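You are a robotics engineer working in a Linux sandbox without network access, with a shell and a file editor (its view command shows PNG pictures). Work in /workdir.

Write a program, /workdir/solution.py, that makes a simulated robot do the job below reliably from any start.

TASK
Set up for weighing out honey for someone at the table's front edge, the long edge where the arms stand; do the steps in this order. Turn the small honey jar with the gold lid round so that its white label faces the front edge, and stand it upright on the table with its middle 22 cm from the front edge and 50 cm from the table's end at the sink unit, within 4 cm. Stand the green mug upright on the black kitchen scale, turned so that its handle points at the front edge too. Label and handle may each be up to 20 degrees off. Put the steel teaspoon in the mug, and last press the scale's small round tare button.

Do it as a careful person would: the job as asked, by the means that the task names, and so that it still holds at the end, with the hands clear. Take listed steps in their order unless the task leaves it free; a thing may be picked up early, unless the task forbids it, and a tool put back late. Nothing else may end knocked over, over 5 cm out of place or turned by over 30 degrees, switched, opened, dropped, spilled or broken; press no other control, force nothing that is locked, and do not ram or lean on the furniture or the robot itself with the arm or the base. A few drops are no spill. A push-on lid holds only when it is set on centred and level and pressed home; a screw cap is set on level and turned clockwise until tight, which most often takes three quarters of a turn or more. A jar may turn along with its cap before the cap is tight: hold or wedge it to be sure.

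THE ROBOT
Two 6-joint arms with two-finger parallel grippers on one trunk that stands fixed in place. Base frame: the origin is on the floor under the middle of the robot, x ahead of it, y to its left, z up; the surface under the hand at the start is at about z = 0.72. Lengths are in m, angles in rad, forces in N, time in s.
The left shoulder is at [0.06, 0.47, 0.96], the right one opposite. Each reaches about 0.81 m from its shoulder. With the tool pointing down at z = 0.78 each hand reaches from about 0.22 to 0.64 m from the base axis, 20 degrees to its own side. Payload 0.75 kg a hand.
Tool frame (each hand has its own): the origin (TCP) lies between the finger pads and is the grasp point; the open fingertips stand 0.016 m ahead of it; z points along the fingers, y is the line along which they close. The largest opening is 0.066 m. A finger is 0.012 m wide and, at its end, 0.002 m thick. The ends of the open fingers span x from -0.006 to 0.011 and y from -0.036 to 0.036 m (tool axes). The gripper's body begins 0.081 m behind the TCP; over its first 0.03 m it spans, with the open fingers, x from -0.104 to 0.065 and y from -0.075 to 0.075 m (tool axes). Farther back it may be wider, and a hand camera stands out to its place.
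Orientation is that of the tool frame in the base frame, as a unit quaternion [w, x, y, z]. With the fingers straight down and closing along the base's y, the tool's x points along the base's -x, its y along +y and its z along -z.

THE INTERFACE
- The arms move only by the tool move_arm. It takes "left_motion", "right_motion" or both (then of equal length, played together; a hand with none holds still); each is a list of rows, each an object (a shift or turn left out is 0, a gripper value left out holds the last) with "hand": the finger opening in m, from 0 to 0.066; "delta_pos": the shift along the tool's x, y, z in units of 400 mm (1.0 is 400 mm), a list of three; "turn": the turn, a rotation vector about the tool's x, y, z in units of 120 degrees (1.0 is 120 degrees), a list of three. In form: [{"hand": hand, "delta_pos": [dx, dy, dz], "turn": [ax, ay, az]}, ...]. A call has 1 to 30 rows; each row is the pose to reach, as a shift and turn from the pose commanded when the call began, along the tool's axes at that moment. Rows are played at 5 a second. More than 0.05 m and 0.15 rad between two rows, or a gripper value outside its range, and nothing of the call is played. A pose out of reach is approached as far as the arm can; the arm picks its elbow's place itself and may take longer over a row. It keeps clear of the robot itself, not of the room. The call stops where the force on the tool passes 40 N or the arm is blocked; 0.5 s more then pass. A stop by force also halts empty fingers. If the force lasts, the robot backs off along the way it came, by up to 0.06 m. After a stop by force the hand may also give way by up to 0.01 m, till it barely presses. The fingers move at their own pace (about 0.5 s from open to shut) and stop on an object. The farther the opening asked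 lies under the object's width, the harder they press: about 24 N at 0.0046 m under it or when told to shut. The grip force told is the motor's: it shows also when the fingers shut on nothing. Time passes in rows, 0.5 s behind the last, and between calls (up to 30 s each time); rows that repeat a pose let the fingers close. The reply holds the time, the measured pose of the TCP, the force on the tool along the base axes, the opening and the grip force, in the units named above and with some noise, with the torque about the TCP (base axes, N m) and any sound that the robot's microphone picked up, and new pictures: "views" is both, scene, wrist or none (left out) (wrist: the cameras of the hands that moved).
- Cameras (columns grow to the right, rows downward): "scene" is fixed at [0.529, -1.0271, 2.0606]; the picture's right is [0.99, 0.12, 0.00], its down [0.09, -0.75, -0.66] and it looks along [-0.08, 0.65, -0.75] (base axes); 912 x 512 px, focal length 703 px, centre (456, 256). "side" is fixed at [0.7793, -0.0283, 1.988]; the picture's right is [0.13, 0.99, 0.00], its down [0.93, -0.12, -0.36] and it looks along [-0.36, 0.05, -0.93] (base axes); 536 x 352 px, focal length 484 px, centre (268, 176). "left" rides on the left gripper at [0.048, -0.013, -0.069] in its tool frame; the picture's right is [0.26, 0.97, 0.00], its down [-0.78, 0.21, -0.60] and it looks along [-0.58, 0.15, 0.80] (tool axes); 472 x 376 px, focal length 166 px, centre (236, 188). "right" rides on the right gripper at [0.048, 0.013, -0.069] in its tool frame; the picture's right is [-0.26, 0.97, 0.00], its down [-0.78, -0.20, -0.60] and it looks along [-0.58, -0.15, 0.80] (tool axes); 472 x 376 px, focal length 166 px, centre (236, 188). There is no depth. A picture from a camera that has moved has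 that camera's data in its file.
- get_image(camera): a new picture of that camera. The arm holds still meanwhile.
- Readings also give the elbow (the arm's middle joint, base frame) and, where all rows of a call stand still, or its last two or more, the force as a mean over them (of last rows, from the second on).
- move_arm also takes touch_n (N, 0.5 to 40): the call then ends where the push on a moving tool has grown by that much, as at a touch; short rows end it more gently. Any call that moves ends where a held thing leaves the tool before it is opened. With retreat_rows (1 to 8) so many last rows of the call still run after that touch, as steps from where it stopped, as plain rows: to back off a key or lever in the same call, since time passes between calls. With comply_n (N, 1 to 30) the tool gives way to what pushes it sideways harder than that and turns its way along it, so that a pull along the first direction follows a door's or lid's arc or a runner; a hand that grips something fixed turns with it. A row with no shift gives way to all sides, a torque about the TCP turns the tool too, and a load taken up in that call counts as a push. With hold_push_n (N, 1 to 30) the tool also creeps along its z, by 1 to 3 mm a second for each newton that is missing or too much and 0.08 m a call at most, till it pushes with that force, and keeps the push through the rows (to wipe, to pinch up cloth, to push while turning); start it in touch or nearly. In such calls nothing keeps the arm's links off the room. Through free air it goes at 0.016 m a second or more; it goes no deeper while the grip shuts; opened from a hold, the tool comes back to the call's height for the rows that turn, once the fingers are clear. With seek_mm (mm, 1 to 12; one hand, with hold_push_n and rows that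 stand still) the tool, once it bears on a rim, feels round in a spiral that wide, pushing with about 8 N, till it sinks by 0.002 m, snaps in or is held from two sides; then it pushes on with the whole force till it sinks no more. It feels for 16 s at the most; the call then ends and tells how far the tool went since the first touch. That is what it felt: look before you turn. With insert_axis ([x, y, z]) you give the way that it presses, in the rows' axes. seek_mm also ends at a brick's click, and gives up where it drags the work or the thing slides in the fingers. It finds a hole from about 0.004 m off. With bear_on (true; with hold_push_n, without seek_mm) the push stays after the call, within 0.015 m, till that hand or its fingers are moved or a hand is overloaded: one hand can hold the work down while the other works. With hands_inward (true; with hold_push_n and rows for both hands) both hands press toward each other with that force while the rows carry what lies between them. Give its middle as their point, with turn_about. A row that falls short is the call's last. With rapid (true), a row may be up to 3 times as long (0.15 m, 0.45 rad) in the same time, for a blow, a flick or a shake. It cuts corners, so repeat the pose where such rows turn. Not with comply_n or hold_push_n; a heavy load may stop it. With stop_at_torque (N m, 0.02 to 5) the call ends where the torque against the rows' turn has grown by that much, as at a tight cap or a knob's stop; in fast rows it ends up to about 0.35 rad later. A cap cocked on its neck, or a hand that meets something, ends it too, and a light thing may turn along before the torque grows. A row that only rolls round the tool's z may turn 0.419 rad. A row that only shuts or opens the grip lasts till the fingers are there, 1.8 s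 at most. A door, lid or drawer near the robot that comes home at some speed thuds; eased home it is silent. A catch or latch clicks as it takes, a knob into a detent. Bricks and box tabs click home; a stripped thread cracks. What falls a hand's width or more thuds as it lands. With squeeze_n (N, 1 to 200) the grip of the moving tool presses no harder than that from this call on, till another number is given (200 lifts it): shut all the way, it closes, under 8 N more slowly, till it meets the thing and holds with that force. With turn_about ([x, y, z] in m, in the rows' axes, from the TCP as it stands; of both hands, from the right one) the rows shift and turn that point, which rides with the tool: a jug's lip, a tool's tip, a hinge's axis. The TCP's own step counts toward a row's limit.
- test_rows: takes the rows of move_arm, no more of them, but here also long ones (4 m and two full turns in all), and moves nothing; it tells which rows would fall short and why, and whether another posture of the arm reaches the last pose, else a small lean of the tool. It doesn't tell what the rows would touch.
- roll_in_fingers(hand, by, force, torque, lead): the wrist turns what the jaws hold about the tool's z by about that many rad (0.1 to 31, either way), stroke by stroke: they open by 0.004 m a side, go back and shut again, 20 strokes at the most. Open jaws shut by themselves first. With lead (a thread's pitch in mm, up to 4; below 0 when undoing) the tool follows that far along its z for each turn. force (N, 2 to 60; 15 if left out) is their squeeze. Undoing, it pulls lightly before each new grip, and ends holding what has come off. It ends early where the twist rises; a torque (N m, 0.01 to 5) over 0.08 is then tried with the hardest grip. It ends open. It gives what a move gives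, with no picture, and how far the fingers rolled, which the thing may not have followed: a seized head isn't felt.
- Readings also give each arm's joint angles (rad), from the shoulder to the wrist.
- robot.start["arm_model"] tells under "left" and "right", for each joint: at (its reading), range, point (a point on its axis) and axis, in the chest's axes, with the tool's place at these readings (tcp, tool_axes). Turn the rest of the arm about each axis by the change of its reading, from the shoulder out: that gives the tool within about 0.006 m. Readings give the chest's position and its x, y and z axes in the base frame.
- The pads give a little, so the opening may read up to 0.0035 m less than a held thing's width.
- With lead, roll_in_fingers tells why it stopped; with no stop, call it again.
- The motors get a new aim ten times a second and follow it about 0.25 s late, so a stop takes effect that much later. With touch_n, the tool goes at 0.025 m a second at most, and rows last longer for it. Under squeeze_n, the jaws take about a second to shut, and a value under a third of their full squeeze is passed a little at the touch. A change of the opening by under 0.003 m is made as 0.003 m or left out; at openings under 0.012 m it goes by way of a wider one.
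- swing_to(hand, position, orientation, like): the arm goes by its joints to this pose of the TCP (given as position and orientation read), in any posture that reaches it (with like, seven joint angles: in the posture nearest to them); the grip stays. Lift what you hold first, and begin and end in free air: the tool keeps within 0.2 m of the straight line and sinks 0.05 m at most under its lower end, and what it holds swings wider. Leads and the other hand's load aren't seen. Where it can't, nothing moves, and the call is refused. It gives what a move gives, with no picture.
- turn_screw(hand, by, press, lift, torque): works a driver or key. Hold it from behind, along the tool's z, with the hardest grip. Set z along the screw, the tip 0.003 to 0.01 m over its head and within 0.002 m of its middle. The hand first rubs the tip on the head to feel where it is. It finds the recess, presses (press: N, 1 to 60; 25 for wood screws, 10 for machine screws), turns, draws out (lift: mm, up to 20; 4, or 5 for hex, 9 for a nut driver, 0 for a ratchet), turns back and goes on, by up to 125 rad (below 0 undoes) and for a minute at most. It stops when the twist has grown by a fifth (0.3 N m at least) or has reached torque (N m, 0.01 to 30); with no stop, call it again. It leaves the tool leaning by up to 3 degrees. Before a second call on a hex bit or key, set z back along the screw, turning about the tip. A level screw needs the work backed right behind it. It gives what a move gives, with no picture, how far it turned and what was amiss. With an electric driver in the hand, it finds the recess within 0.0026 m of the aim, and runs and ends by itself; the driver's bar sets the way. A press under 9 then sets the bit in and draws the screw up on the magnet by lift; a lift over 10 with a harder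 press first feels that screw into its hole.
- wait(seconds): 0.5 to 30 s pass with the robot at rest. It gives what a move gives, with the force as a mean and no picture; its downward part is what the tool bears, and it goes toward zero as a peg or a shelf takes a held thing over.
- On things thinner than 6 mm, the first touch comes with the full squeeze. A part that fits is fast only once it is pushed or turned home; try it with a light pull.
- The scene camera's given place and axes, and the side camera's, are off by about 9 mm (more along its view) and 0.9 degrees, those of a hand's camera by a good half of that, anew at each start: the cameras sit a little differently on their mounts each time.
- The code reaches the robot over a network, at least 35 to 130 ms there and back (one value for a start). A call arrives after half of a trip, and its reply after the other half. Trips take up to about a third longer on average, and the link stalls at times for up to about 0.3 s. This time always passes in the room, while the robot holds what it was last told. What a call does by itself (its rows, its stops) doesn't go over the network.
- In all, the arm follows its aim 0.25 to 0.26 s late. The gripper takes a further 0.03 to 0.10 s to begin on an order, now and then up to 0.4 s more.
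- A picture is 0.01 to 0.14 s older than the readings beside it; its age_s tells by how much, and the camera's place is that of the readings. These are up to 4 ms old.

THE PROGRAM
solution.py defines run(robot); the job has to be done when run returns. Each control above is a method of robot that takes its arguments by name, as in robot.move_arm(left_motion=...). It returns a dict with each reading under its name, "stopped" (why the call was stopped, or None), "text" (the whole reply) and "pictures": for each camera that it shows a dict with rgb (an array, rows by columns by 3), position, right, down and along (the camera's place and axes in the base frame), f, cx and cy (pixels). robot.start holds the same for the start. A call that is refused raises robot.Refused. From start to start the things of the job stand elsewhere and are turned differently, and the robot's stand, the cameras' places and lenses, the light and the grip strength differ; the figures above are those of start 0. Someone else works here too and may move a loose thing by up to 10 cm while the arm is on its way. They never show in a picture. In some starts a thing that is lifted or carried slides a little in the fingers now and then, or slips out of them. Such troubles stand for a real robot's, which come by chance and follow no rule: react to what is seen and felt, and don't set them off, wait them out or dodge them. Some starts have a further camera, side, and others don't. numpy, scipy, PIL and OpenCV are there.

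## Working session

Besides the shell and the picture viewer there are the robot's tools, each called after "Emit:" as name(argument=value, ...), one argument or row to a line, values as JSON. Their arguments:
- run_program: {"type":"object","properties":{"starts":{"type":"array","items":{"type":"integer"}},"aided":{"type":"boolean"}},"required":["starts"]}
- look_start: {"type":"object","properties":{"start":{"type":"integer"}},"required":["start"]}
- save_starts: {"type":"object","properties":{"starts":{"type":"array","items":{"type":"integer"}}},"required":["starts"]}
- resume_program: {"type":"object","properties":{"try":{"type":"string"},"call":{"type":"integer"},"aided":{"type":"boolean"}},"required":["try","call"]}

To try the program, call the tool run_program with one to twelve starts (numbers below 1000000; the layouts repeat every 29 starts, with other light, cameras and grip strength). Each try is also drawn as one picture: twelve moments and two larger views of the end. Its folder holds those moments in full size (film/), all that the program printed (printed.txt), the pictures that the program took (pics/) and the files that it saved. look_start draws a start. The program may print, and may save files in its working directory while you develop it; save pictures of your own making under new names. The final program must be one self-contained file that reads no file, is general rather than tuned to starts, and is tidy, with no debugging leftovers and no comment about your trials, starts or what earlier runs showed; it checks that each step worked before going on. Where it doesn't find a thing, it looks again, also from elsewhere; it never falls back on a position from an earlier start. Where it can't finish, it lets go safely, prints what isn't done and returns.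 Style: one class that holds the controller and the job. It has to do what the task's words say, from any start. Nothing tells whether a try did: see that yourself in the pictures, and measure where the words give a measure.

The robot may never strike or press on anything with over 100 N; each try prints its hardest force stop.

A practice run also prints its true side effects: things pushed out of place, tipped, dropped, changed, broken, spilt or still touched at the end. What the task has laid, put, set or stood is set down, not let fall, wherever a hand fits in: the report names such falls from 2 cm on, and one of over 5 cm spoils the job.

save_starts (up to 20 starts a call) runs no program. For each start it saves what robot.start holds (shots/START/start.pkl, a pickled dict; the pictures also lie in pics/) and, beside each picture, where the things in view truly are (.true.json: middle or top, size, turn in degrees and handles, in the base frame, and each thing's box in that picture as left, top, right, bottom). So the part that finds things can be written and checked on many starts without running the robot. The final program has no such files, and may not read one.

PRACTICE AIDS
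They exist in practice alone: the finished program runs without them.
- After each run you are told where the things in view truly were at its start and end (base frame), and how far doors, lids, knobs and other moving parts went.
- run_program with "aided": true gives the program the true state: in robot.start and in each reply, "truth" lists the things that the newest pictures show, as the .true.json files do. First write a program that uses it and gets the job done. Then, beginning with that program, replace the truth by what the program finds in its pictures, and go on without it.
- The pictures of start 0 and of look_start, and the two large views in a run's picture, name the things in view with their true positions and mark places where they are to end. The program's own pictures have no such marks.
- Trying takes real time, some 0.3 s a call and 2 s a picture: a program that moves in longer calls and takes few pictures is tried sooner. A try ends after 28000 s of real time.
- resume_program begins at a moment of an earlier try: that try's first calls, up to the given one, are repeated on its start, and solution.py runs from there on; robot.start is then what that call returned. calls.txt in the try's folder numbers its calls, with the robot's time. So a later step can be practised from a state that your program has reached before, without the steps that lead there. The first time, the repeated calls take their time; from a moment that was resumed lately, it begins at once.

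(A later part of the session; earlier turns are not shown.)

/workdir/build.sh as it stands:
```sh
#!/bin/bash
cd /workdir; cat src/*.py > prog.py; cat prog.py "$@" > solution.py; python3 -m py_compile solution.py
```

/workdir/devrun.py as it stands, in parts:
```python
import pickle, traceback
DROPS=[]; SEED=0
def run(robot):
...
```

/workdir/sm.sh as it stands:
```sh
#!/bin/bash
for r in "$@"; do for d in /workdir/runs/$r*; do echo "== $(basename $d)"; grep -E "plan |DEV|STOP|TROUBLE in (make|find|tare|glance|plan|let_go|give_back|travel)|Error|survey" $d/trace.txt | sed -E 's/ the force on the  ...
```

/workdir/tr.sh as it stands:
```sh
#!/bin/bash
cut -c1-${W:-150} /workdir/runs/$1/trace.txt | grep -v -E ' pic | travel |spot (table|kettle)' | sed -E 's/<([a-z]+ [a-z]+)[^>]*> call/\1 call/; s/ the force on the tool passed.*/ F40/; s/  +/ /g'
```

Emit:
run_program(
  starts=[21,22,24,25,26,27,28,46],
  aided=false,
)

```text
start 21: the program ran to its end; ended at 431 s after 222 calls; force stops 0; side effects: none; picture: runs/020_start21/film.png
truly, at the start (base frame, m): honey jar middle [0.577, 0.006, 0.768], turned -131.0 degrees; pale worktable top top [0.578, 0.36, 0.72], turned -90.0 degrees; mug middle [0.473, -0.292, 0.767], turned -23.0 degrees; kitchen scale pan top [0.418, -0.05, 0.738], turned -90.0 degrees; teaspoon middle [0.4, 0.307, 0.727], turned 47.0 degrees; kitchen scale tare button middle [0.314, -0.105, 0.739], slid to -0.0 (shut 0.0, open 0.002); kitchen scale middle [0.4, -0.05, 0.729], turned -90.0 degrees; lid middle [0.577, 0.006, 0.812], turned -131.0 degrees; kettle switch middle [0.522, 0.498, 0.937], turned to 0.0 degrees (shut 0.0, open 14.0)
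truly, at the end (base frame, m): honey jar middle [0.42, 0.129, 0.768], turned -88.0 degrees; pale worktable top top [0.578, 0.36, 0.72], turned -90.0 degrees; mug middle [0.402, -0.051, 0.785], turned -179.0 degrees; kitchen scale pan top [0.418, -0.05, 0.738], turned -90.0 degrees; teaspoon middle [0.417, -0.074, 0.81], turned 84.0 degrees; kitchen scale tare button middle [0.314, -0.105, 0.739], slid to -0.0 (shut 0.0, open 0.002); kettle switch middle [0.522, 0.498, 0.937], turned to 0.0 degrees (shut 0.0, open 14.0); sponge middle [0.45, -0.72, 0.926]; kettle lid middle [0.609, 0.559, 0.926], turned to -0.0 degrees (shut 0.0, open 78.0); lid middle [0.42, 0.129, 0.812], turned -88.0 degrees; electric kettle middle [0.58, 0.539, 0.829], turned -145.0 degrees
truly, parts that move: kitchen scale tare button slides from 0 (shut) to 2 (open) mm: -0 at the start, -0 to 2 on the way, -0 at the end; kettle switch turns from 0 (shut) to 14 (open) degrees: 0 at the start, 0 to 0 on the way, 0 at the end; kettle lid turns from 0 (shut) to 78 (open) degrees: -0 at the start, -0 to -0 on the way, -0 at the end; top left sink unit drawer slides from 0 (shut) to 475 (open) mm: 0 at the start, 0 to 0 on the way, 0 at the end; second left sink unit drawer slides from 0 (shut) to 475 (open) mm: 0 at the start, 0 to 0 on the way, 0 at the end

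start 22: the program ran to its end; ended at 446 s after 229 calls; force stops 0; side effects: none; picture: runs/020_start22/film.png
truly, at the start (base frame, m): honey jar middle [0.593, 0.063, 0.768], turned -148.0 degrees; pale worktable top top [0.578, 0.36, 0.72], turned -90.0 degrees; mug middle [0.47, -0.22, 0.767], turned -143.0 degrees; kitchen scale pan top [0.418, -0.05, 0.738], turned -90.0 degrees; teaspoon middle [0.353, 0.371, 0.727], turned -68.0 degrees; kitchen scale tare button middle [0.314, -0.105, 0.739], slid to -0.0 (shut 0.0, open 0.002); kitchen scale middle [0.4, -0.05, 0.729], turned -90.0 degrees; lid middle [0.593, 0.063, 0.812], turned -148.0 degrees; kettle switch middle [0.522, 0.498, 0.937], turned to 0.0 degrees (shut 0.0, open 14.0); tear strip middle [0.671, -0.151, 0.725], turned -90.0 degrees
truly, at the end (base frame, m): honey jar middle [0.42, 0.122, 0.768], turned -86.0 degrees; pale worktable top top [0.578, 0.36, 0.72], turned -90.0 degrees; mug middle [0.405, -0.047, 0.785], turned -179.0 degrees; kitchen scale pan top [0.418, -0.05, 0.738], turned -90.0 degrees; teaspoon middle [0.425, -0.068, 0.809], turned 101.0 degrees; kitchen scale tare button middle [0.314, -0.105, 0.739], slid to -0.0 (shut 0.0, open 0.002); kettle switch middle [0.522, 0.498, 0.937], turned to 0.0 degrees (shut 0.0, open 14.0); sponge middle [0.45, -0.72, 0.926]; kettle lid middle [0.609, 0.559, 0.926], turned to -0.0 degrees (shut 0.0, open 78.0); electric kettle middle [0.58, 0.539, 0.829], turned -145.0 degrees
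truly, parts that move: kitchen scale tare button slides from 0 (shut) to 2 (open) mm: -0 at the start, -0 to 2 on the way, -0 at the end; kettle switch turns from 0 (shut) to 14 (open) degrees: 0 at the start, 0 to 0 on the way, 0 at the end; kettle lid turns from 0 (shut) to 78 (open) degrees: -0 at the start, -0 to -0 on the way, -0 at the end; top left sink unit drawer slides from 0 (shut) to 475 (open) mm: 0 at the start, 0 to 0 on the way, 0 at the end

start 24: the program ran to its end; ended at 457 s after 225 calls; force stops 0; side effects: none; picture: runs/020_start24/film.png
truly, at the start (base frame, m): honey jar middle [0.586, 0.031, 0.768], turned -138.0 degrees; pale worktable top top [0.578, 0.36, 0.72], turned -90.0 degrees; mug middle [0.481, -0.294, 0.767], turned -1.0 degrees; kitchen scale pan top [0.418, -0.05, 0.738], turned -90.0 degrees; teaspoon middle [0.344, 0.265, 0.727], turned -169.0 degrees; kitchen scale tare button middle [0.314, -0.105, 0.739], slid to -0.0 (shut 0.0, open 0.002); kitchen scale middle [0.4, -0.05, 0.729], turned -90.0 degrees; lid middle [0.586, 0.031, 0.812], turned -138.0 degrees; kettle switch middle [0.522, 0.498, 0.937], turned to 0.0 degrees (shut 0.0, open 14.0); kettle base middle [0.68, 0.22, 0.732], turned -90.0 degrees
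truly, at the end (base frame, m): honey jar middle [0.425, 0.129, 0.768], turned -90.0 degrees; pale worktable top top [0.578, 0.36, 0.72], turned -90.0 degrees; mug middle [0.401, -0.051, 0.785], turned -179.0 degrees; kitchen scale pan top [0.418, -0.05, 0.738], turned -90.0 degrees; teaspoon middle [0.411, -0.074, 0.81], turned 78.0 degrees; kitchen scale tare button middle [0.314, -0.105, 0.739], slid to -0.0 (shut 0.0, open 0.002); kettle switch middle [0.522, 0.498, 0.937], turned to 0.0 degrees (shut 0.0, open 14.0); sponge middle [0.45, -0.72, 0.926]; kettle lid middle [0.609, 0.559, 0.926], turned to -0.0 degrees (shut 0.0, open 78.0); electric kettle middle [0.58, 0.539, 0.829], turned -145.0 degrees
truly, parts that move: kitchen scale tare button slides from 0 (shut) to 2 (open) mm: -0 at the start, -0 to 2 on the way, -0 at the end; kettle switch turns from 0 (shut) to 14 (open) degrees: 0 at the start, 0 to 0 on the way, 0 at the end; kettle lid turns from 0 (shut) to 78 (open) degrees: -0 at the start, -0 to -0 on the way, -0 at the end; top left sink unit drawer slides from 0 (shut) to 475 (open) mm: 0 at the start, 0 to 0 on the way, 0 at the end; second left sink unit drawer slides from 0 (shut) to 475 (open) mm: 0 at the start, 0 to 0 on the way, 0 at the end

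start 25: the program ran to its end; ended at 614 s after 333 calls; force stops 0; side effects: none; picture: runs/020_start25/film.png
truly, at the start (base frame, m): honey jar middle [0.522, 0.117, 0.768], turned -158.0 degrees; pale worktable top top [0.578, 0.36, 0.72], turned -90.0 degrees; mug middle [0.493, -0.274, 0.767], turned 18.0 degrees; kitchen scale pan top [0.418, -0.05, 0.738], turned -90.0 degrees; teaspoon middle [0.444, 0.288, 0.727], turned 74.0 degrees; kitchen scale tare button middle [0.314, -0.105, 0.739], slid to -0.0 (shut 0.0, open 0.002); lid middle [0.522, 0.117, 0.812], turned -158.0 degrees; kitchen scale middle [0.4, -0.05, 0.729], turned -90.0 degrees; kettle switch middle [0.522, 0.498, 0.937], turned to 0.0 degrees (shut 0.0, open 14.0)
truly, at the end (base frame, m): honey jar middle [0.423, 0.131, 0.768], turned -91.0 degrees; pale worktable top top [0.578, 0.36, 0.72], turned -90.0 degrees; mug middle [0.402, -0.05, 0.785], turned -175.0 degrees; kitchen scale pan top [0.418, -0.049, 0.738], turned -90.0 degrees; teaspoon middle [0.438, -0.062, 0.809], turned 154.0 degrees; kitchen scale tare button middle [0.314, -0.105, 0.739], slid to -0.0 (shut 0.0, open 0.002); kettle switch middle [0.522, 0.498, 0.937], turned to 0.0 degrees (shut 0.0, open 14.0); sponge middle [0.45, -0.72, 0.926]; kettle lid middle [0.609, 0.559, 0.926], turned to -0.0 degrees (shut 0.0, open 78.0); lid middle [0.423, 0.131, 0.812], turned -91.0 degrees; electric kettle middle [0.58, 0.539, 0.829], turned -145.0 degrees
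truly, parts that move: kitchen scale tare button slides from 0 (shut) to 2 (open) mm: -0 at the start, -0 to 2 on the way, -0 at the end; kettle switch turns from 0 (shut) to 14 (open) degrees: 0 at the start, 0 to 0 on the way, 0 at the end; kettle lid turns from 0 (shut) to 78 (open) degrees: -0 at the start, -0 to -0 on the way, -0 at the end; top left sink unit drawer slides from 0 (shut) to 475 (open) mm: 0 at the start, 0 to 0 on the way, 0 at the end
Trying again: the jar is not where it was
Trying again: stopped in row 18 (right hand): the held thing left the tool; the commanded pose is now the measured one
Trying again: the jar is not where it was

start 26: the program ran to its end; ended at 449 s after 232 calls; force stops 0; side effects: none; picture: runs/020_start26/film.png
truly, at the start (base frame, m): honey jar middle [0.572, 0.053, 0.768], turned -161.0 degrees; pale worktable top top [0.578, 0.36, 0.72], turned -90.0 degrees; mug middle [0.463, -0.243, 0.767], turned 129.0 degrees; kitchen scale pan top [0.418, -0.05, 0.738], turned -90.0 degrees; teaspoon middle [0.503, 0.366, 0.727], turned 7.0 degrees; kitchen scale tare button middle [0.314, -0.105, 0.739], slid to -0.0 (shut 0.0, open 0.002); lid middle [0.572, 0.053, 0.812], turned -161.0 degrees; kitchen scale middle [0.4, -0.05, 0.729], turned -90.0 degrees; kettle switch middle [0.522, 0.498, 0.937], turned to 0.0 degrees (shut 0.0, open 14.0); tear strip middle [0.672, -0.25, 0.725], turned -90.0 degrees; tear strip middle [0.671, -0.151, 0.725], turned -90.0 degrees
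truly, at the end (base frame, m): honey jar middle [0.426, 0.126, 0.768], turned -89.0 degrees; pale worktable top top [0.578, 0.36, 0.72], turned -90.0 degrees; mug middle [0.405, -0.053, 0.785], turned -170.0 degrees; kitchen scale pan top [0.418, -0.05, 0.738], turned -90.0 degrees; teaspoon middle [0.423, -0.07, 0.808], turned 92.0 degrees; kitchen scale tare button middle [0.314, -0.105, 0.739], slid to -0.0 (shut 0.0, open 0.002); kettle switch middle [0.522, 0.498, 0.937], turned to 0.0 degrees (shut 0.0, open 14.0); sponge middle [0.45, -0.72, 0.926]; kettle lid middle [0.609, 0.559, 0.926], turned to -0.0 degrees (shut 0.0, open 78.0); electric kettle middle [0.58, 0.539, 0.829], turned -145.0 degrees
truly, parts that move: kitchen scale tare button slides from 0 (shut) to 2 (open) mm: -0 at the start, -0 to 2 on the way, -0 at the end; kettle switch turns from 0 (shut) to 14 (open) degrees: 0 at the start, 0 to 0 on the way, 0 at the end; kettle lid turns from 0 (shut) to 78 (open) degrees: -0 at the start, -0 to -0 on the way, -0 at the end; top left sink unit drawer slides from 0 (shut) to 475 (open) mm: 0 at the start, 0 to 0 on the way, 0 at the end; second left sink unit drawer slides from 0 (shut) to 475 (open) mm: 0 at the start, 0 to 0 on the way, 0 at the end

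start 27: the program ran to its end; ended at 467 s after 248 calls; force stops 0; side effects: none; picture: runs/020_start27/film.png
truly, at the start (base frame, m): honey jar middle [0.591, 0.054, 0.768], turned -161.0 degrees; pale worktable top top [0.578, 0.36, 0.72], turned -90.0 degrees; mug middle [0.474, -0.255, 0.767], turned -15.0 degrees; kitchen scale pan top [0.418, -0.05, 0.738], turned -90.0 degrees; teaspoon middle [0.423, 0.284, 0.727], turned -43.0 degrees; kitchen scale tare button middle [0.314, -0.105, 0.739], slid to -0.0 (shut 0.0, open 0.002); kettle switch middle [0.522, 0.498, 0.937], turned to 0.0 degrees (shut 0.0, open 14.0); kettle lid middle [0.609, 0.559, 0.926], turned to -0.0 degrees (shut 0.0, open 78.0); kitchen scale middle [0.4, -0.05, 0.729], turned -90.0 degrees; electric kettle middle [0.58, 0.539, 0.829], turned -145.0 degrees
truly, at the end (base frame, m): honey jar middle [0.426, 0.122, 0.768], turned -92.0 degrees; pale worktable top top [0.578, 0.36, 0.72], turned -90.0 degrees; mug middle [0.402, -0.049, 0.785], turned -180.0 degrees; kitchen scale pan top [0.418, -0.05, 0.738], turned -90.0 degrees; teaspoon middle [0.426, -0.069, 0.809], turned 111.0 degrees; kitchen scale tare button middle [0.314, -0.105, 0.739], slid to -0.0 (shut 0.0, open 0.002); kettle switch middle [0.522, 0.498, 0.937], turned to 0.0 degrees (shut 0.0, open 14.0); sponge middle [0.45, -0.72, 0.926]; kettle lid middle [0.609, 0.559, 0.926], turned to -0.0 degrees (shut 0.0, open 78.0)
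truly, parts that move: kitchen scale tare button slides from 0 (shut) to 2 (open) mm: -0 at the start, -0 to 2 on the way, -0 at the end; kettle switch turns from 0 (shut) to 14 (open) degrees: 0 at the start, 0 to 0 on the way, 0 at the end; kettle lid turns from 0 (shut) to 78 (open) degrees: -0 at the start, -0 to -0 on the way, -0 at the end; top left sink unit drawer slides from 0 (shut) to 475 (open) mm: 0 at the start, 0 to 0 on the way, 0 at the end; second left sink unit drawer slides from 0 (shut) to 475 (open) mm: 0 at the start, 0 to 0 on the way, 0 at the end
Trying again: the mug is not where it was

start 28: the program ran to its end; ended at 483 s after 254 calls; force stops 0; side effects: none; picture: runs/020_start28/film.png
truly, at the start (base frame, m): honey jar middle [0.587, 0.111, 0.768], turned 60.0 degrees; pale worktable top top [0.578, 0.46, 0.72], turned -90.0 degrees; mug middle [0.47, -0.166, 0.767], turned 146.0 degrees; kitchen scale pan top [0.418, 0.05, 0.738], turned -90.0 degrees; teaspoon middle [0.368, 0.389, 0.727], turned -77.0 degrees; kitchen scale tare button middle [0.314, -0.005, 0.739], slid to -0.0 (shut 0.0, open 0.002); kitchen scale middle [0.4, 0.05, 0.729], turned -90.0 degrees; lid middle [0.587, 0.111, 0.812], turned 60.0 degrees; tear strip middle [0.671, -0.05, 0.725], turned -90.0 degrees; tear strip middle [0.672, -0.15, 0.725], turned -90.0 degrees
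truly, at the end (base frame, m): honey jar middle [0.43, 0.231, 0.768], turned -90.0 degrees; pale worktable top top [0.578, 0.46, 0.72], turned -90.0 degrees; mug middle [0.403, 0.05, 0.785], turned -179.0 degrees; kitchen scale pan top [0.418, 0.05, 0.738], turned -90.0 degrees; teaspoon middle [0.415, 0.033, 0.807], turned 79.0 degrees; kitchen scale tare button middle [0.314, -0.005, 0.739], slid to -0.0 (shut 0.0, open 0.002); sponge middle [0.45, -0.62, 0.926]; kettle switch middle [0.522, 0.598, 0.937], turned to 0.0 degrees (shut 0.0, open 14.0); lid middle [0.43, 0.231, 0.812], turned -90.0 degrees; kettle lid middle [0.609, 0.659, 0.926], turned to -0.0 degrees (shut 0.0, open 78.0); top left sink unit drawer middle [0.581, -0.504, 0.789], slid to 0.0 (shut 0.0, open 0.475)
truly, parts that move: kitchen scale tare button slides from 0 (shut) to 2 (open) mm: -0 at the start, -0 to 2 on the way, -0 at the end; top left sink unit drawer slides from 0 (shut) to 475 (open) mm: 0 at the start, 0 to 0 on the way, 0 at the end; kettle switch turns from 0 (shut) to 14 (open) degrees: 0 at the start, 0 to 0 on the way, 0 at the end; kettle lid turns from 0 (shut) to 78 (open) degrees: -0 at the start, -0 to -0 on the way, -0 at the end; second left sink unit drawer slides from 0 (shut) to 475 (open) mm: 0 at the start, 0 to 0 on the way, 0 at the end
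Trying again: the spoon is not in the grip

start 46: the program ran to its end; ended at 437 s after 221 calls; force stops 0; side effects: none; picture: runs/020_start46/film.png
truly, at the start (base frame, m): honey jar middle [0.51, 0.114, 0.768], turned 142.0 degrees; pale worktable top top [0.578, 0.36, 0.72], turned -90.0 degrees; mug middle [0.473, -0.232, 0.767], turned 170.0 degrees; kitchen scale pan top [0.418, -0.05, 0.738], turned -90.0 degrees; teaspoon middle [0.405, 0.266, 0.727], turned 23.0 degrees; kitchen scale tare button middle [0.314, -0.105, 0.739], slid to -0.0 (shut 0.0, open 0.002); lid middle [0.51, 0.114, 0.812], turned 142.0 degrees; kitchen scale middle [0.4, -0.05, 0.729], turned -90.0 degrees; kettle switch middle [0.522, 0.498, 0.937], turned to 0.0 degrees (shut 0.0, open 14.0)
truly, at the end (base frame, m): honey jar middle [0.426, 0.127, 0.768], turned -91.0 degrees; pale worktable top top [0.578, 0.36, 0.72], turned -90.0 degrees; mug middle [0.405, -0.05, 0.785], turned 177.0 degrees; kitchen scale pan top [0.418, -0.05, 0.738], turned -90.0 degrees; teaspoon middle [0.426, -0.071, 0.808], turned 86.0 degrees; kitchen scale tare button middle [0.314, -0.105, 0.739], slid to -0.0 (shut 0.0, open 0.002); sponge middle [0.45, -0.72, 0.926]; kettle lid middle [0.609, 0.559, 0.926], turned to -0.0 degrees (shut 0.0, open 78.0)
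truly, parts that move: kitchen scale tare button slides from 0 (shut) to 2 (open) mm: -0 at the start, -0 to 2 on the way, -0 at the end; kettle switch turns from 0 (shut) to 14 (open) degrees: 0 at the start, 0 to 0 on the way, 0 at the end; kettle lid turns from 0 (shut) to 78 (open) degrees: -0 at the start, -0 to -0 on the way, -0 at the end; top left sink unit drawer slides from 0 (shut) to 475 (open) mm: 0 at the start, 0 to 0 on the way, 0 at the end; second left sink unit drawer slides from 0 (shut) to 475 (open) mm: 0 at the start, 0 to 0 on the way, 0 at the end
```

```bash
cd /workdir && ./tr.sh 020_start25 | grep -v -E "let_go|look_again|line |advance" | sed -n '8,75p'; echo; ./tr.sh 020_start26 | grep -E "spot mug|search mug"; echo; ./tr.sh 020_start28 | sed -n '/plan spoon/,/tare call/p' | head -40; grep -h -E "spot kettle  " runs/020_start*/trace.txt | cut -c1-120
```

```text
 116.3 plan jar False -> <jar left tilt 12 yaw -150 end [ 421.1 131.7 720. -179.3] merit 2.00>
 116.3 make jar left call 62
 116.3 take jar left call 62
 157.6 glance jar left call 65
 160.0 search jar 0.03 -> [ 521.9 119.1 720. -161.2] score 0.25 seen 0.32 doubt 179
 160.0 TROUBLE in take the jar is not where it was
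 162.7 set_opening left 0.066 w 65.9 f 0.1
 164.7 TROUBLE in make the jar is not where it was
 164.7 find jar call 74
 178.2 spot jar -> [519. 120.8 720. 114. ] score 0.58 seen 0.82 doubt 3
 178.2 plan jar False -> <jar left tilt 12 yaw -165 end [ 421.1 131.7 720. -179.3] merit 2.00>
 178.2 make jar left call 81
 178.2 take jar left call 81
 185.4 glance jar left call 83
 187.6 search jar 0.03 -> [521.3 118.6 720. 139.5] score 0.29 seen 0.33 doubt 95
 193.6 set_opening left 0.0 w 57.6 f 32.9
 193.6 set_down <jar left tilt 12 yaw -165 end [ 421.1 131.7 720. -179.3] merit 2.00> call 93
 201.2 lower left 0.02 0.004 False tips [426.4 135.1 805.8] F [-1.0, 1.0, 17.2] calls 5
 203.8 set_opening left 0.066 w 65.9 f 0.1
 205.8 find jar call 102
 218.2 spot jar -> [421.6 133.5 720. 172.5] score 0.56 seen 0.82 doubt 20
 226.2 spot jar -> [421.6 133.5 720. 180. ] score 0.61 seen 1.23 doubt 3
 226.2 plan mug False -> <mug right tilt 0 yaw 15 end [ 418.6 -48. 738. -179.3] merit 2.00>
 226.2 make mug right call 113
 226.2 take mug right call 113
 243.3 glance mug right call 117
 245.6 search mug 0.03 -> [ 474.6 -276.6 720. 16. ] score 0.53 seen 0.59 doubt 4
 251.7 set_opening right 0.0 w 5.1 f 32.7
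 251.7 set_down <mug right tilt 0 yaw 15 end [ 418.6 -48. 738. -179.3] merit 2.00> call 127
 253.5 STOP stopped in row 18 (right hand): the held thing left the tool; the commanded pose is now the measured one
 258.0 TROUBLE in set_down stopped in row 18 (right hand): the held thing left the tool; the commanded pose is now the measured one
 258.0 give_back mug right call 129
 261.2 TROUBLE in make stopped in row 18 (right hand): the held thing left the tool; the commanded pose is now the measured one
 261.2 find mug call 131
 268.9 spot mug -> [ 415.3 -174.5 720. -6. ] score 0.50 seen 1.30 doubt 4
 268.9 plan mug False -> <mug right tilt 0 yaw -165 end [ 418.6 -48. 738. -179.3] merit 2.00>
 268.9 make mug right call 137
 268.9 take mug right call 137
 276.7 glance mug right call 139
 278.9 search mug 0.03 -> [ 415.2 -174.4 720. -8. ] score 0.44 seen 0.56 doubt 6
 285.1 set_opening right 0.0 w 4.5 f 32.4
 285.1 set_down <mug right tilt 0 yaw -165 end [ 418.6 -48. 738. -179.3] merit 2.00> call 149
 295.7 glance mug right call 152
 305.3 lower right 0.02 0.004 False tips [430.2 -83. 810.6] F [4.0, 4.6, 8.5] calls 9
 308.1 set_opening right 0.04 w 40.6 f 0.1
 310.5 find mug call 169
 330.1 spot mug -> [422.4 -47.4 738. 171. ] score 0.70 seen 1.34 doubt 5
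 330.1 plan mug False -> <mug right tilt 0 yaw -15 end [ 418.6 -48. 738. -179.3] merit 2.00>
 330.1 make mug right call 177
 330.1 take mug right call 177
 350.4 glance mug right call 181
 352.6 search mug 0.03 -> [422.6 -48. 738. 170. ] score 0.61 seen 0.59 doubt 6
 358.7 set_opening right 0.0 w 4.8 f 32.8
 358.7 set_down <mug right tilt 0 yaw -15 end [ 418.6 -48. 738. -179.3] merit 2.00> call 191
 361.3 glance mug right call 193
 373.1 lower right 0.02 0.004 False tips [413. -81.6 807.7] F [5.3, 5.7, 10.9] calls 12
 376.0 set_opening right 0.04 w 39.7 f 0.0
 378.4 find mug call 213
 397.8 spot mug -> [ 419.2 -46.5 738. -176. ] score 0.69 seen 1.33 doubt 6
 397.8 plan spoon False -> <spoon left tilt 0 yaw -0 end [419.8 -46.8 766.1 150. ] merit 1.07>
 397.8 make spoon left call 222
 397.8 take spoon left call 222
 428.7 glance spoon left call 229
 429.6 TROUBLE in glance the jar is not where it was
 429.6 TROUBLE in take the jar is not where it was
 432.8 set_opening left 0.024 w 24.3 f 0.1
 435.8 TROUBLE in make the jar is not where it was
 435.8 find jar call 236

 111.3 spot mug -> [ 471.7 -258.7 720. 128. ] score 0.42 seen 2.80 doubt 4
 209.7 search mug 0.03 -> [ 471.8 -260. 720. 127. ] score 0.51 seen 0.60 doubt 5
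 259.1 spot mug -> [ 420.9 -52.5 738. -172. ] score 0.70 seen 1.29 doubt 6
 392.6 spot mug -> [ 420.5 -53.1 738. -170. ] score 0.71 seen 1.25 doubt 6

 290.6 plan spoon False -> <spoon left tilt -28 yaw 180 end [420.1 45.1 768.5 75. ] merit 1.76>
 290.6 make spoon left call 144
 290.6 take spoon left call 144
 312.5 glance spoon left call 149
 314.7 search spoon 0.03 -> [381.1 340.9 720. -76.4] score 0.74 seen 0.79 doubt 0
 317.1 line left 0.008 0.0015 miss [0. 0.5 1. ] calls 1 w 23.9
 318.2 line left 0.005 0.002 miss [ 0.5 -0.5 -0.5] calls 1 w 23.9
 322.9 lower left 0.02 0.002 False tips [362.4 424.8 723.8] F [-11.5, 1.9, 20.6] calls 6
 325.7 set_opening left 0.0 w 0.0 f 25.8
 325.7 TROUBLE in take the spoon is not in the grip
 325.7 let_go spoon left call 165
 328.7 line left 0.007 miss [-2.3 0.4 0.2] calls 1 w 0.0
 328.7 TROUBLE in make the spoon is not in the grip
 328.7 TROUBLE in advance the spoon is not in the grip
 328.7 look_again call 166
 328.7 find spoon call 166
 340.6 spot spoon -> [425.7 385.2 720. -79.3] score 0.75 seen 1.89 doubt 0
 340.6 advance spoon call 173
 340.6 plan spoon False -> <spoon left tilt 0 yaw 180 end [421.4 49.8 766.1 75. ] merit 1.17>
 340.6 make spoon left call 173
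 340.6 take spoon left call 173
 348.2 glance spoon left call 175
 350.1 search spoon 0.03 -> [425.9 379.7 720. -80.6] score 0.71 seen 0.53 doubt 0
 353.2 line left 0.008 0.0015 miss [0.1 0.5 0.5] calls 2 w 24.1
 354.4 line left 0.005 0.002 miss [ 0. -0.5 -0.9] calls 1 w 24.1
 359.9 lower left 0.02 0.002 False tips [413.9 464.4 721.2] F [-10.9, 1.6, 20.7] calls 7
 362.6 set_opening left 0.0 w 6.5 f 33.1
 362.6 insert spoon left call 193
 364.4 line left 0.007 miss [0.3 3.8 0.7] calls 1 w 6.5
 380.9 glance spoon left call 198
 384.6 line left 0.008 0.003 miss [2.4 0.1 0.1] calls 1 w 6.5
 386.4 line left 0.005 0.003 miss [ 1.1 -0.2 0.2] calls 1 w 6.5
 386.4 let_go spoon left call 204
 389.2 set_opening left 0.024 w 23.5 f 0.1
 392.2 line left 0.007 miss [ 4.4 -0.9 0.3] calls 1 w 23.5
 392.2 look_again call 207
 392.2 find mug call 207
 417.3 spot mug -> [ 423.4 51.1 738. -178. ] score 0.64 seen 1.34 doubt 6
 417.3 tare call 217
 116.6   spot kettle  -> [ 607.1  553.4  720.  -147.2] score 0.50 seen 0.62 doubt 0
 113.8   spot kettle  -> [ 604.6  556.5  720.  -144.5] score 0.55 seen 0.82 doubt 0
 114.6   spot kettle  -> [ 602.6  549.2  720.  -147. ] score 0.47 seen 0.79 doubt 0
 116.3   spot kettle  -> [ 597.9  563.5  720.  -141.5] score 0.39 seen 0.40 doubt 0
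 111.3   spot kettle  -> [ 603.2  548.8  720.  -147.2] score 0.51 seen 0.99 doubt 0
 118.6   spot kettle  -> [ 613.1  555.8  720.  -146.2] score 0.48 seen 0.63 doubt 0
 115.8   spot kettle  -> [ 607.8  657.2  720.  -147.2] score 0.40 seen 0.33 doubt 0
 113.6   spot kettle  -> [ 613.8  549.2  720.  -148.9] score 0.43 seen 0.41 doubt 0
```

```bash
cd /workdir && sed 's/^DROPS=\[\]; SEED=0/DROPS=[("set_down <mug",1.4,1.75)]*2; SEED=1/' devrun.py > devdrop.py && grep -n "^DROPS" devdrop.py && ./build.sh devdrop.py && rm -rf runs/019*/pics runs/020*/pics
```

```text
4:DROPS=[("set_down <mug",1.4,1.75)]*2; SEED=1
```

Emit:
run_program(
  starts=[0,3,6,9,12,13],
  aided=true,
)

```text
start 0: the program ran to its end; ended at 504 s after 291 calls; force stops 0; side effects: none; picture: runs/021_start0/film.png
truly, at the start (base frame, m): honey jar middle [0.585, 0.06, 0.768], turned -52.0 degrees; pale worktable top top [0.578, 0.36, 0.72], turned -90.0 degrees; mug middle [0.489, -0.249, 0.767], turned -18.0 degrees; kitchen scale pan top [0.418, -0.05, 0.738], turned -90.0 degrees; teaspoon middle [0.367, 0.281, 0.727], turned 44.0 degrees; kitchen scale tare button middle [0.314, -0.105, 0.739], slid to -0.0 (shut 0.0, open 0.002); kitchen scale middle [0.4, -0.05, 0.729], turned -90.0 degrees; lid middle [0.585, 0.06, 0.812], turned -52.0 degrees; tear strip middle [0.671, -0.151, 0.725], turned -90.0 degrees; kettle switch middle [0.522, 0.498, 0.937], turned to 0.0 degrees (shut 0.0, open 14.0)
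truly, at the end (base frame, m): honey jar middle [0.427, 0.133, 0.768], turned -88.0 degrees; pale worktable top top [0.578, 0.36, 0.72], turned -90.0 degrees; mug middle [0.403, -0.051, 0.785], turned -180.0 degrees; kitchen scale pan top [0.418, -0.05, 0.738], turned -90.0 degrees; teaspoon middle [0.417, -0.074, 0.81], turned 91.0 degrees; kitchen scale tare button middle [0.314, -0.105, 0.739], slid to -0.0 (shut 0.0, open 0.002); kettle switch middle [0.522, 0.498, 0.937], turned to 0.0 degrees (shut 0.0, open 14.0); sponge middle [0.45, -0.72, 0.926]; kettle lid middle [0.609, 0.559, 0.926], turned to -0.0 degrees (shut 0.0, open 78.0); electric kettle middle [0.58, 0.539, 0.829], turned -145.0 degrees; lid middle [0.427, 0.133, 0.812], turned -88.0 degrees
truly, parts that move: kitchen scale tare button slides from 0 (shut) to 2 (open) mm: -0 at the start, -0 to 2 on the way, -0 at the end; kettle switch turns from 0 (shut) to 14 (open) degrees: 0 at the start, 0 to 0 on the way, 0 at the end; kettle lid turns from 0 (shut) to 78 (open) degrees: -0 at the start, -0 to -0 on the way, -0 at the end; top left sink unit drawer slides from 0 (shut) to 475 (open) mm: 0 at the start, 0 to 0 on the way, 0 at the end
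Trying again: dev drop
Trying again: dev drop
Trying again: the spoon is not where it was

start 3: the program ran to its end; ended at 526 s after 278 calls; force stops 0; side effects: none; picture: runs/021_start3/film.png
truly, at the start (base frame, m): honey jar middle [0.571, 0.091, 0.768], turned 152.0 degrees; pale worktable top top [0.628, 0.31, 0.72], turned -90.0 degrees; mug middle [0.532, -0.367, 0.767], turned -142.0 degrees; kitchen scale pan top [0.468, -0.1, 0.738], turned -90.0 degrees; teaspoon middle [0.466, 0.258, 0.727], turned -6.0 degrees; kitchen scale tare button middle [0.364, -0.155, 0.739], slid to -0.0 (shut 0.0, open 0.002); lid middle [0.571, 0.091, 0.812], turned 152.0 degrees; kitchen scale middle [0.45, -0.1, 0.729], turned -90.0 degrees
truly, at the end (base frame, m): honey jar middle [0.466, 0.085, 0.768], turned -89.0 degrees; pale worktable top top [0.628, 0.31, 0.72], turned -90.0 degrees; mug middle [0.452, -0.104, 0.785], turned 178.0 degrees; kitchen scale pan top [0.468, -0.1, 0.738], turned -90.0 degrees; teaspoon middle [0.476, -0.125, 0.809], turned 101.0 degrees; kettle switch middle [0.572, 0.448, 0.937], turned to 0.0 degrees (shut 0.0, open 14.0); sponge middle [0.5, -0.77, 0.926]; kettle lid middle [0.659, 0.509, 0.926], turned to -0.0 degrees (shut 0.0, open 78.0)
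truly, parts that move: kitchen scale tare button slides from 0 (shut) to 2 (open) mm: -0 at the start, -0 to 2 on the way, -0 at the end; kettle switch turns from 0 (shut) to 14 (open) degrees: 0 at the start, 0 to 0 on the way, 0 at the end; kettle lid turns from 0 (shut) to 78 (open) degrees: -0 at the start, -0 to -0 on the way, -0 at the end; top left sink unit drawer slides from 0 (shut) to 475 (open) mm: 0 at the start, 0 to 0 on the way, 0 at the end; second left sink unit drawer slides from 0 (shut) to 475 (open) mm: 0 at the start, 0 to 0 on the way, 0 at the end
Trying again: dev drop
Trying again: dev drop

start 6: the program ran to its end; ended at 473 s after 281 calls; force stops 0; side effects: none; picture: runs/021_start6/film.png
truly, at the start (base frame, m): honey jar middle [0.588, -0.185, 0.768], turned 170.0 degrees; pale worktable top top [0.578, 0.16, 0.72], turned -90.0 degrees; mug middle [0.507, -0.459, 0.767], turned -6.0 degrees; kitchen scale pan top [0.418, -0.25, 0.738], turned -90.0 degrees; teaspoon middle [0.452, 0.157, 0.727], turned 15.0 degrees; kitchen scale tare button middle [0.314, -0.305, 0.739], slid to -0.0 (shut 0.0, open 0.002); kitchen scale middle [0.4, -0.25, 0.729], turned -90.0 degrees; kettle switch middle [0.522, 0.298, 0.937], turned to 0.0 degrees (shut 0.0, open 14.0); lid middle [0.588, -0.185, 0.812], turned 170.0 degrees
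truly, at the end (base frame, m): honey jar middle [0.429, -0.073, 0.768], turned -89.0 degrees; pale worktable top top [0.578, 0.16, 0.72], turned -90.0 degrees; mug middle [0.4, -0.25, 0.785], turned 179.0 degrees; kitchen scale pan top [0.418, -0.25, 0.738], turned -90.0 degrees; teaspoon middle [0.429, -0.269, 0.808], turned 120.0 degrees; kitchen scale tare button middle [0.314, -0.305, 0.739], slid to -0.0 (shut 0.0, open 0.002); kettle switch middle [0.522, 0.298, 0.937], turned to 0.0 degrees (shut 0.0, open 14.0); kettle lid middle [0.609, 0.359, 0.926], turned to -0.0 degrees (shut 0.0, open 78.0); kitchen scale middle [0.4, -0.25, 0.729], turned -90.0 degrees
truly, parts that move: kitchen scale tare button slides from 0 (shut) to 2 (open) mm: -0 at the start, -0 to 2 on the way, -0 at the end; kettle switch turns from 0 (shut) to 14 (open) degrees: 0 at the start, 0 to 0 on the way, 0 at the end; kettle lid turns from 0 (shut) to 78 (open) degrees: -0 at the start, -0 to -0 on the way, -0 at the end
Trying again: dev drop

start 9: the program ran to its end; ended at 487 s after 245 calls; force stops 0; side effects: mug was let fall 3 cm into its place; picture: runs/021_start9/film.png
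truly, at the start (base frame, m): honey jar middle [0.638, 0.11, 0.768], turned -19.0 degrees; pale worktable top top [0.628, 0.41, 0.72], turned -90.0 degrees; mug middle [0.501, -0.277, 0.767], turned 162.0 degrees; kitchen scale pan top [0.468, 0.0, 0.738], turned -90.0 degrees; teaspoon middle [0.461, 0.311, 0.727], turned -16.0 degrees; kitchen scale tare button middle [0.364, -0.055, 0.739], slid to -0.0 (shut 0.0, open 0.002); kettle switch middle [0.572, 0.548, 0.937], turned to 0.0 degrees (shut 0.0, open 14.0); kettle lid middle [0.659, 0.609, 0.926], turned to -0.0 degrees (shut 0.0, open 78.0); kitchen scale middle [0.45, 0.0, 0.729], turned -90.0 degrees; electric kettle middle [0.63, 0.589, 0.829], turned -145.0 degrees
truly, at the end (base frame, m): honey jar middle [0.477, 0.19, 0.768], turned -91.0 degrees; pale worktable top top [0.628, 0.41, 0.72], turned -90.0 degrees; mug middle [0.456, -0.011, 0.785], turned 177.0 degrees; kitchen scale pan top [0.468, 0.0, 0.738], turned -90.0 degrees; teaspoon middle [0.474, -0.034, 0.809], turned 84.0 degrees; kitchen scale tare button middle [0.364, -0.055, 0.739], slid to -0.0 (shut 0.0, open 0.002); kettle switch middle [0.572, 0.548, 0.937], turned to 0.0 degrees (shut 0.0, open 14.0); sponge middle [0.5, -0.67, 0.926]; lid middle [0.477, 0.19, 0.812], turned -91.0 degrees
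truly, parts that move: kitchen scale tare button slides from 0 (shut) to 2 (open) mm: -0 at the start, -0 to 2 on the way, -0 at the end; kettle switch turns from 0 (shut) to 14 (open) degrees: 0 at the start, 0 to 0 on the way, 0 at the end; kettle lid turns from 0 (shut) to 78 (open) degrees: -0 at the start, -0 to -0 on the way, -0 at the end; top left sink unit drawer slides from 0 (shut) to 475 (open) mm: 0 at the start, 0 to 0 on the way, 0 at the end; second left sink unit drawer slides from 0 (shut) to 475 (open) mm: 0 at the start, 0 to 0 on the way, 0 at the end
Trying again: dev drop
Trying again: dev drop

start 12: the program ran to its end; ended at 456 s after 242 calls; force stops 0; side effects: none; picture: runs/021_start12/film.png
truly, at the start (base frame, m): honey jar middle [0.525, 0.105, 0.768], turned 145.0 degrees; pale worktable top top [0.578, 0.36, 0.72], turned -90.0 degrees; mug middle [0.453, -0.229, 0.767], turned -123.0 degrees; kitchen scale pan top [0.418, -0.05, 0.738], turned -90.0 degrees; teaspoon middle [0.345, 0.286, 0.727], turned 87.0 degrees; kitchen scale tare button middle [0.314, -0.105, 0.739], slid to -0.0 (shut 0.0, open 0.002); lid middle [0.525, 0.105, 0.812], turned 145.0 degrees; kitchen scale middle [0.4, -0.05, 0.729], turned -90.0 degrees
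truly, at the end (base frame, m): honey jar middle [0.431, 0.12, 0.768], turned -93.0 degrees; pale worktable top top [0.578, 0.36, 0.72], turned -90.0 degrees; mug middle [0.401, -0.058, 0.785], turned -175.0 degrees; kitchen scale pan top [0.418, -0.05, 0.738], turned -90.0 degrees; teaspoon middle [0.421, -0.079, 0.809], turned 99.0 degrees; kitchen scale tare button middle [0.314, -0.105, 0.739], slid to -0.0 (shut 0.0, open 0.002); kettle switch middle [0.522, 0.498, 0.937], turned to 0.0 degrees (shut 0.0, open 14.0); sponge middle [0.45, -0.72, 0.926]; kettle lid middle [0.609, 0.559, 0.926], turned to -0.0 degrees (shut 0.0, open 78.0); electric kettle middle [0.58, 0.539, 0.829], turned -145.0 degrees
truly, parts that move: kitchen scale tare button slides from 0 (shut) to 2 (open) mm: -0 at the start, -0 to 2 on the way, -0 at the end; kettle switch turns from 0 (shut) to 14 (open) degrees: 0 at the start, 0 to 0 on the way, 0 at the end; kettle lid turns from 0 (shut) to 78 (open) degrees: -0 at the start, -0 to -0 on the way, -0 at the end; top left sink unit drawer slides from 0 (shut) to 475 (open) mm: 0 at the start, 0 to 0 on the way, 0 at the end
Trying again: dev drop
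Trying again: dev drop

start 13: the program ran to its end; ended at 678 s after 365 calls; force stops 0; side effects: none; picture: runs/021_start13/film.png
truly, at the start (base frame, m): honey jar middle [0.572, 0.098, 0.768], turned 50.0 degrees; pale worktable top top [0.578, 0.41, 0.72], turned -90.0 degrees; mug middle [0.497, -0.16, 0.767], turned -15.0 degrees; kitchen scale pan top [0.418, 0.0, 0.738], turned -90.0 degrees; teaspoon middle [0.471, 0.378, 0.727], turned -48.0 degrees; kitchen scale tare button middle [0.314, -0.055, 0.739], slid to -0.0 (shut 0.0, open 0.002); kitchen scale middle [0.4, 0.0, 0.729], turned -90.0 degrees; lid middle [0.572, 0.098, 0.812], turned 50.0 degrees; tear strip middle [0.671, -0.101, 0.725], turned -90.0 degrees; tear strip middle [0.672, -0.2, 0.725], turned -90.0 degrees
truly, at the end (base frame, m): honey jar middle [0.432, 0.181, 0.768], turned -89.0 degrees; pale worktable top top [0.578, 0.41, 0.72], turned -90.0 degrees; mug middle [0.4, 0.003, 0.785], turned 179.0 degrees; kitchen scale pan top [0.418, 0.0, 0.738], turned -90.0 degrees; teaspoon middle [0.442, -0.004, 0.811], turned 166.0 degrees; kitchen scale tare button middle [0.314, -0.055, 0.739], slid to -0.0 (shut 0.0, open 0.002); kettle switch middle [0.522, 0.548, 0.937], turned to 0.0 degrees (shut 0.0, open 14.0); sponge middle [0.45, -0.67, 0.926]; kettle lid middle [0.609, 0.609, 0.926], turned to -0.0 degrees (shut 0.0, open 78.0); lid middle [0.432, 0.181, 0.812], turned -89.0 degrees; top left sink unit drawer middle [0.581, -0.554, 0.789], slid to 0.0 (shut 0.0, open 0.475)
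truly, parts that move: kitchen scale tare button slides from 0 (shut) to 2 (open) mm: -0 at the start, -0 to 2 on the way, -0 at the end; top left sink unit drawer slides from 0 (shut) to 475 (open) mm: 0 at the start, 0 to 0 on the way, 0 at the end; kettle switch turns from 0 (shut) to 14 (open) degrees: 0 at the start, 0 to 0 on the way, 0 at the end; kettle lid turns from 0 (shut) to 78 (open) degrees: -0 at the start, -0 to -0 on the way, -0 at the end
Trying again: dev drop
Trying again: stopped in row 6 (left hand): the held thing left the tool; the commanded pose is now the measured one
Trying again: stopped in row 7 (left hand): the held thing left the tool; the commanded pose is now the measured one
```

```bash
cd /workdir && for s in 0 3 6 9 12 13; do echo == $s; grep -E "DEV|spot mug|plan (mug|spoon)|spot spoon|STOP|survey" runs/021_start$s/trace.txt | sed -E 's/  +/ /g' | cut -c1-110 | tail -n +4; done
```

```text
== 0
 186.1 plan mug False -> <mug right tilt 0 yaw -150 end [ 413.4 -51. 738. -179.9] merit 2.00>
 223.0 DEV DROP at [ 463.5 -100.6 855.8]
 237.2 spot mug -> [ 421.8 -107.3 738. -135. ] score 0.64 seen 1.33 doubt 5
 237.2 plan mug False -> <mug right tilt 0 yaw -150 end [ 413.4 -51. 738. -179.9] merit 2.00>
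 251.1 DEV DROP at [452. -89.5 860.4]
 270.4 spot mug -> [ 420.7 -82.4 738. -154. ] score 0.66 seen 1.34 doubt 6
 270.4 plan mug False -> <mug right tilt 0 yaw -165 end [ 413.4 -51. 738. -179.9] merit 2.00>
 316.6 spot mug -> [415.4 -50.8 738. 180. ] score 0.70 seen 1.33 doubt 6
 316.6 plan spoon False -> <spoon left tilt -15 yaw 180 end [415.4 -56.5 768.5 90. ] merit 1.68>
 360.1 spot spoon -> [394. 313.7 720. 45.1] score 0.79 seen 1.74 doubt 0
 360.1 plan spoon False -> <spoon left tilt -15 yaw 180 end [415.4 -56.5 768.5 90. ] merit 1.68>
 447.6 spot mug -> [414.8 -50.3 738. 180. ] score 0.66 seen 1.33 doubt 6
== 3
 211.3 plan mug False -> <mug right tilt 12 yaw -165 end [ 477. -106.8 738. 179.6] merit 1.57>
 240.5 DEV DROP at [ 501.8 -196.9 855.7]
 256.9 spot mug -> [ 522.2 -251.1 720. -161. ] score 0.57 seen 1.33 doubt 5
 256.9 plan mug False -> <mug right tilt 0 yaw 150 end [ 477. -106.8 738. 179.6] merit 2.00>
 275.6 DEV DROP at [ 476.4 -161.6 855.4]
 301.9 spot mug -> [ 488.4 -138.7 738. 162. ] score 0.64 seen 1.37 doubt 6
 301.9 plan mug False -> <mug right tilt 0 yaw 180 end [ 477. -106.8 738. 179.6] merit 2.00>
 359.1 spot mug -> [ 477.3 -106.8 738. 177. ] score 0.69 seen 1.33 doubt 7
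 359.1 plan spoon False -> <spoon left tilt -15 yaw 180 end [ 478.8 -112.3 768.5 105. ] merit 1.54>
 477.1 spot mug -> [ 477.4 -106.8 738. 176. ] score 0.70 seen 1.33 doubt 8
== 6
 194.3 plan mug False -> <mug right tilt 0 yaw 135 end [ 421.2 -251.1 738. -179.6] merit 2.00>
 219.7 DEV DROP at [ 453.4 -243.5 853.4]
 234.4 spot mug -> [ 435.5 -279.6 738. -148. ] score 0.64 seen 1.35 doubt 6
 234.4 plan mug False -> <mug right tilt 0 yaw 45 end [ 421.2 -251.1 738. -179.6] merit 2.00>
 278.0 spot mug -> [ 420.6 -251.5 738. -179. ] score 0.68 seen 1.25 doubt 7
 278.0 plan spoon False -> <spoon left tilt -15 yaw 180 end [414. 75.5 720. 30. ] merit 1.26>
 345.1 spot spoon -> [414.4 72.3 720. 30.2] score 0.81 seen 1.95 doubt 0
 345.1 plan spoon False -> <spoon right tilt -15 yaw 180 end [ 423.4 -256.4 768.5 120. ] merit 1.68>
 427.1 spot mug -> [ 420.6 -251.6 738. -179. ] score 0.66 seen 1.26 doubt 7
== 9
 197.6 plan mug False -> <mug right tilt -12 yaw -30 end [ 417.2 -207.1 720. 120. ] merit 1.18>
 232.7 DEV DROP at [ 508.3 -222.6 854.1]
 248.5 spot mug -> [ 490.1 -258.3 720. 142. ] score 0.59 seen 1.33 doubt 4
 248.5 plan mug False -> <mug right tilt 24 yaw -150 end [ 473.4 1.3 738. -179.5] merit 1.32>
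 272.1 DEV DROP at [458.3 20. 853.9]
 318.0 spot mug -> [478.8 -11.3 738. 176. ] score 0.58 seen 1.38 doubt 6
 318.0 plan spoon False -> <spoon left tilt -15 yaw 180 end [478.8 -17. 768.5 90. ] merit 1.25>
 426.1 spot mug -> [479. -11.1 738. 177. ] score 0.63 seen 1.48 doubt 5
== 12
 193.2 plan mug False -> <mug right tilt 0 yaw -0 end [ 415.3 -52.2 738. -179.9] merit 2.00>
 234.8 DEV DROP at [396.1 -94.3 867.6]
 249.9 spot mug -> [421.9 -83.5 738. 118. ] score 0.69 seen 1.34 doubt 6
 249.9 plan mug False -> <mug right tilt 0 yaw 150 end [ 415.3 -52.2 738. -179.9] merit 2.00>
 275.4 DEV DROP at [398.2 -85. 855. ]
 297.1 spot mug -> [ 415.6 -57.5 738. -174. ] score 0.62 seen 1.34 doubt 6
 297.1 plan spoon False -> <spoon left tilt -15 yaw 180 end [415.6 -63.2 768.5 90. ] merit 1.68>
 403.2 spot mug -> [ 415.7 -58.6 738. -176. ] score 0.69 seen 1.33 doubt 6
== 13
 193.5 plan mug False -> <mug right tilt 0 yaw 165 end [421.2 -2.7 738. 179.8] merit 1.61>
 233.2 DEV DROP at [408.8 -70.9 857.9]
 265.1 spot mug -> [ 393.1 -50.9 738. -154. ] score 0.62 seen 1.34 doubt 6
 265.1 plan mug False -> <mug right tilt -12 yaw -0 end [421.2 -2.7 738. 179.8] merit 1.83>
 336.5 spot mug -> [420.6 -1.6 738. 179. ] score 0.62 seen 1.36 doubt 7
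 336.5 plan spoon False -> <spoon left tilt -28 yaw 180 end [426.1 -3. 768.5 165. ] merit 1.39>
 391.0 STOP stopped in row 6 (left hand): the held thing left the tool; the commanded pose is now the measured
 411.6 spot spoon -> [505.4 341.5 720. -48.7] score 0.70 seen 1.92 doubt 0
 411.6 plan spoon False -> <spoon left tilt -28 yaw 180 end [426.1 -3. 768.5 165. ] merit 1.33>
 441.8 STOP stopped in row 7 (left hand): the held thing left the tool; the commanded pose is now the measured
 463.1 spot spoon -> [490.5 358.3 720. -54.4] score 0.67 seen 1.99 doubt 0
 463.1 plan spoon False -> <spoon left tilt 15 yaw 180 end [474.9 384.6 720. 30. ] merit 1.24>
 528.8 spot spoon -> [474.6 384.4 720. 30.3] score 0.80 seen 2.00 doubt 0
 528.8 plan spoon False -> <spoon left tilt -28 yaw 180 end [426.1 -3. 768.5 165. ] merit 1.73>
 605.0 spot mug -> [420.1 -1.6 738. 180. ] score 0.68 seen 1.39 doubt 6
```

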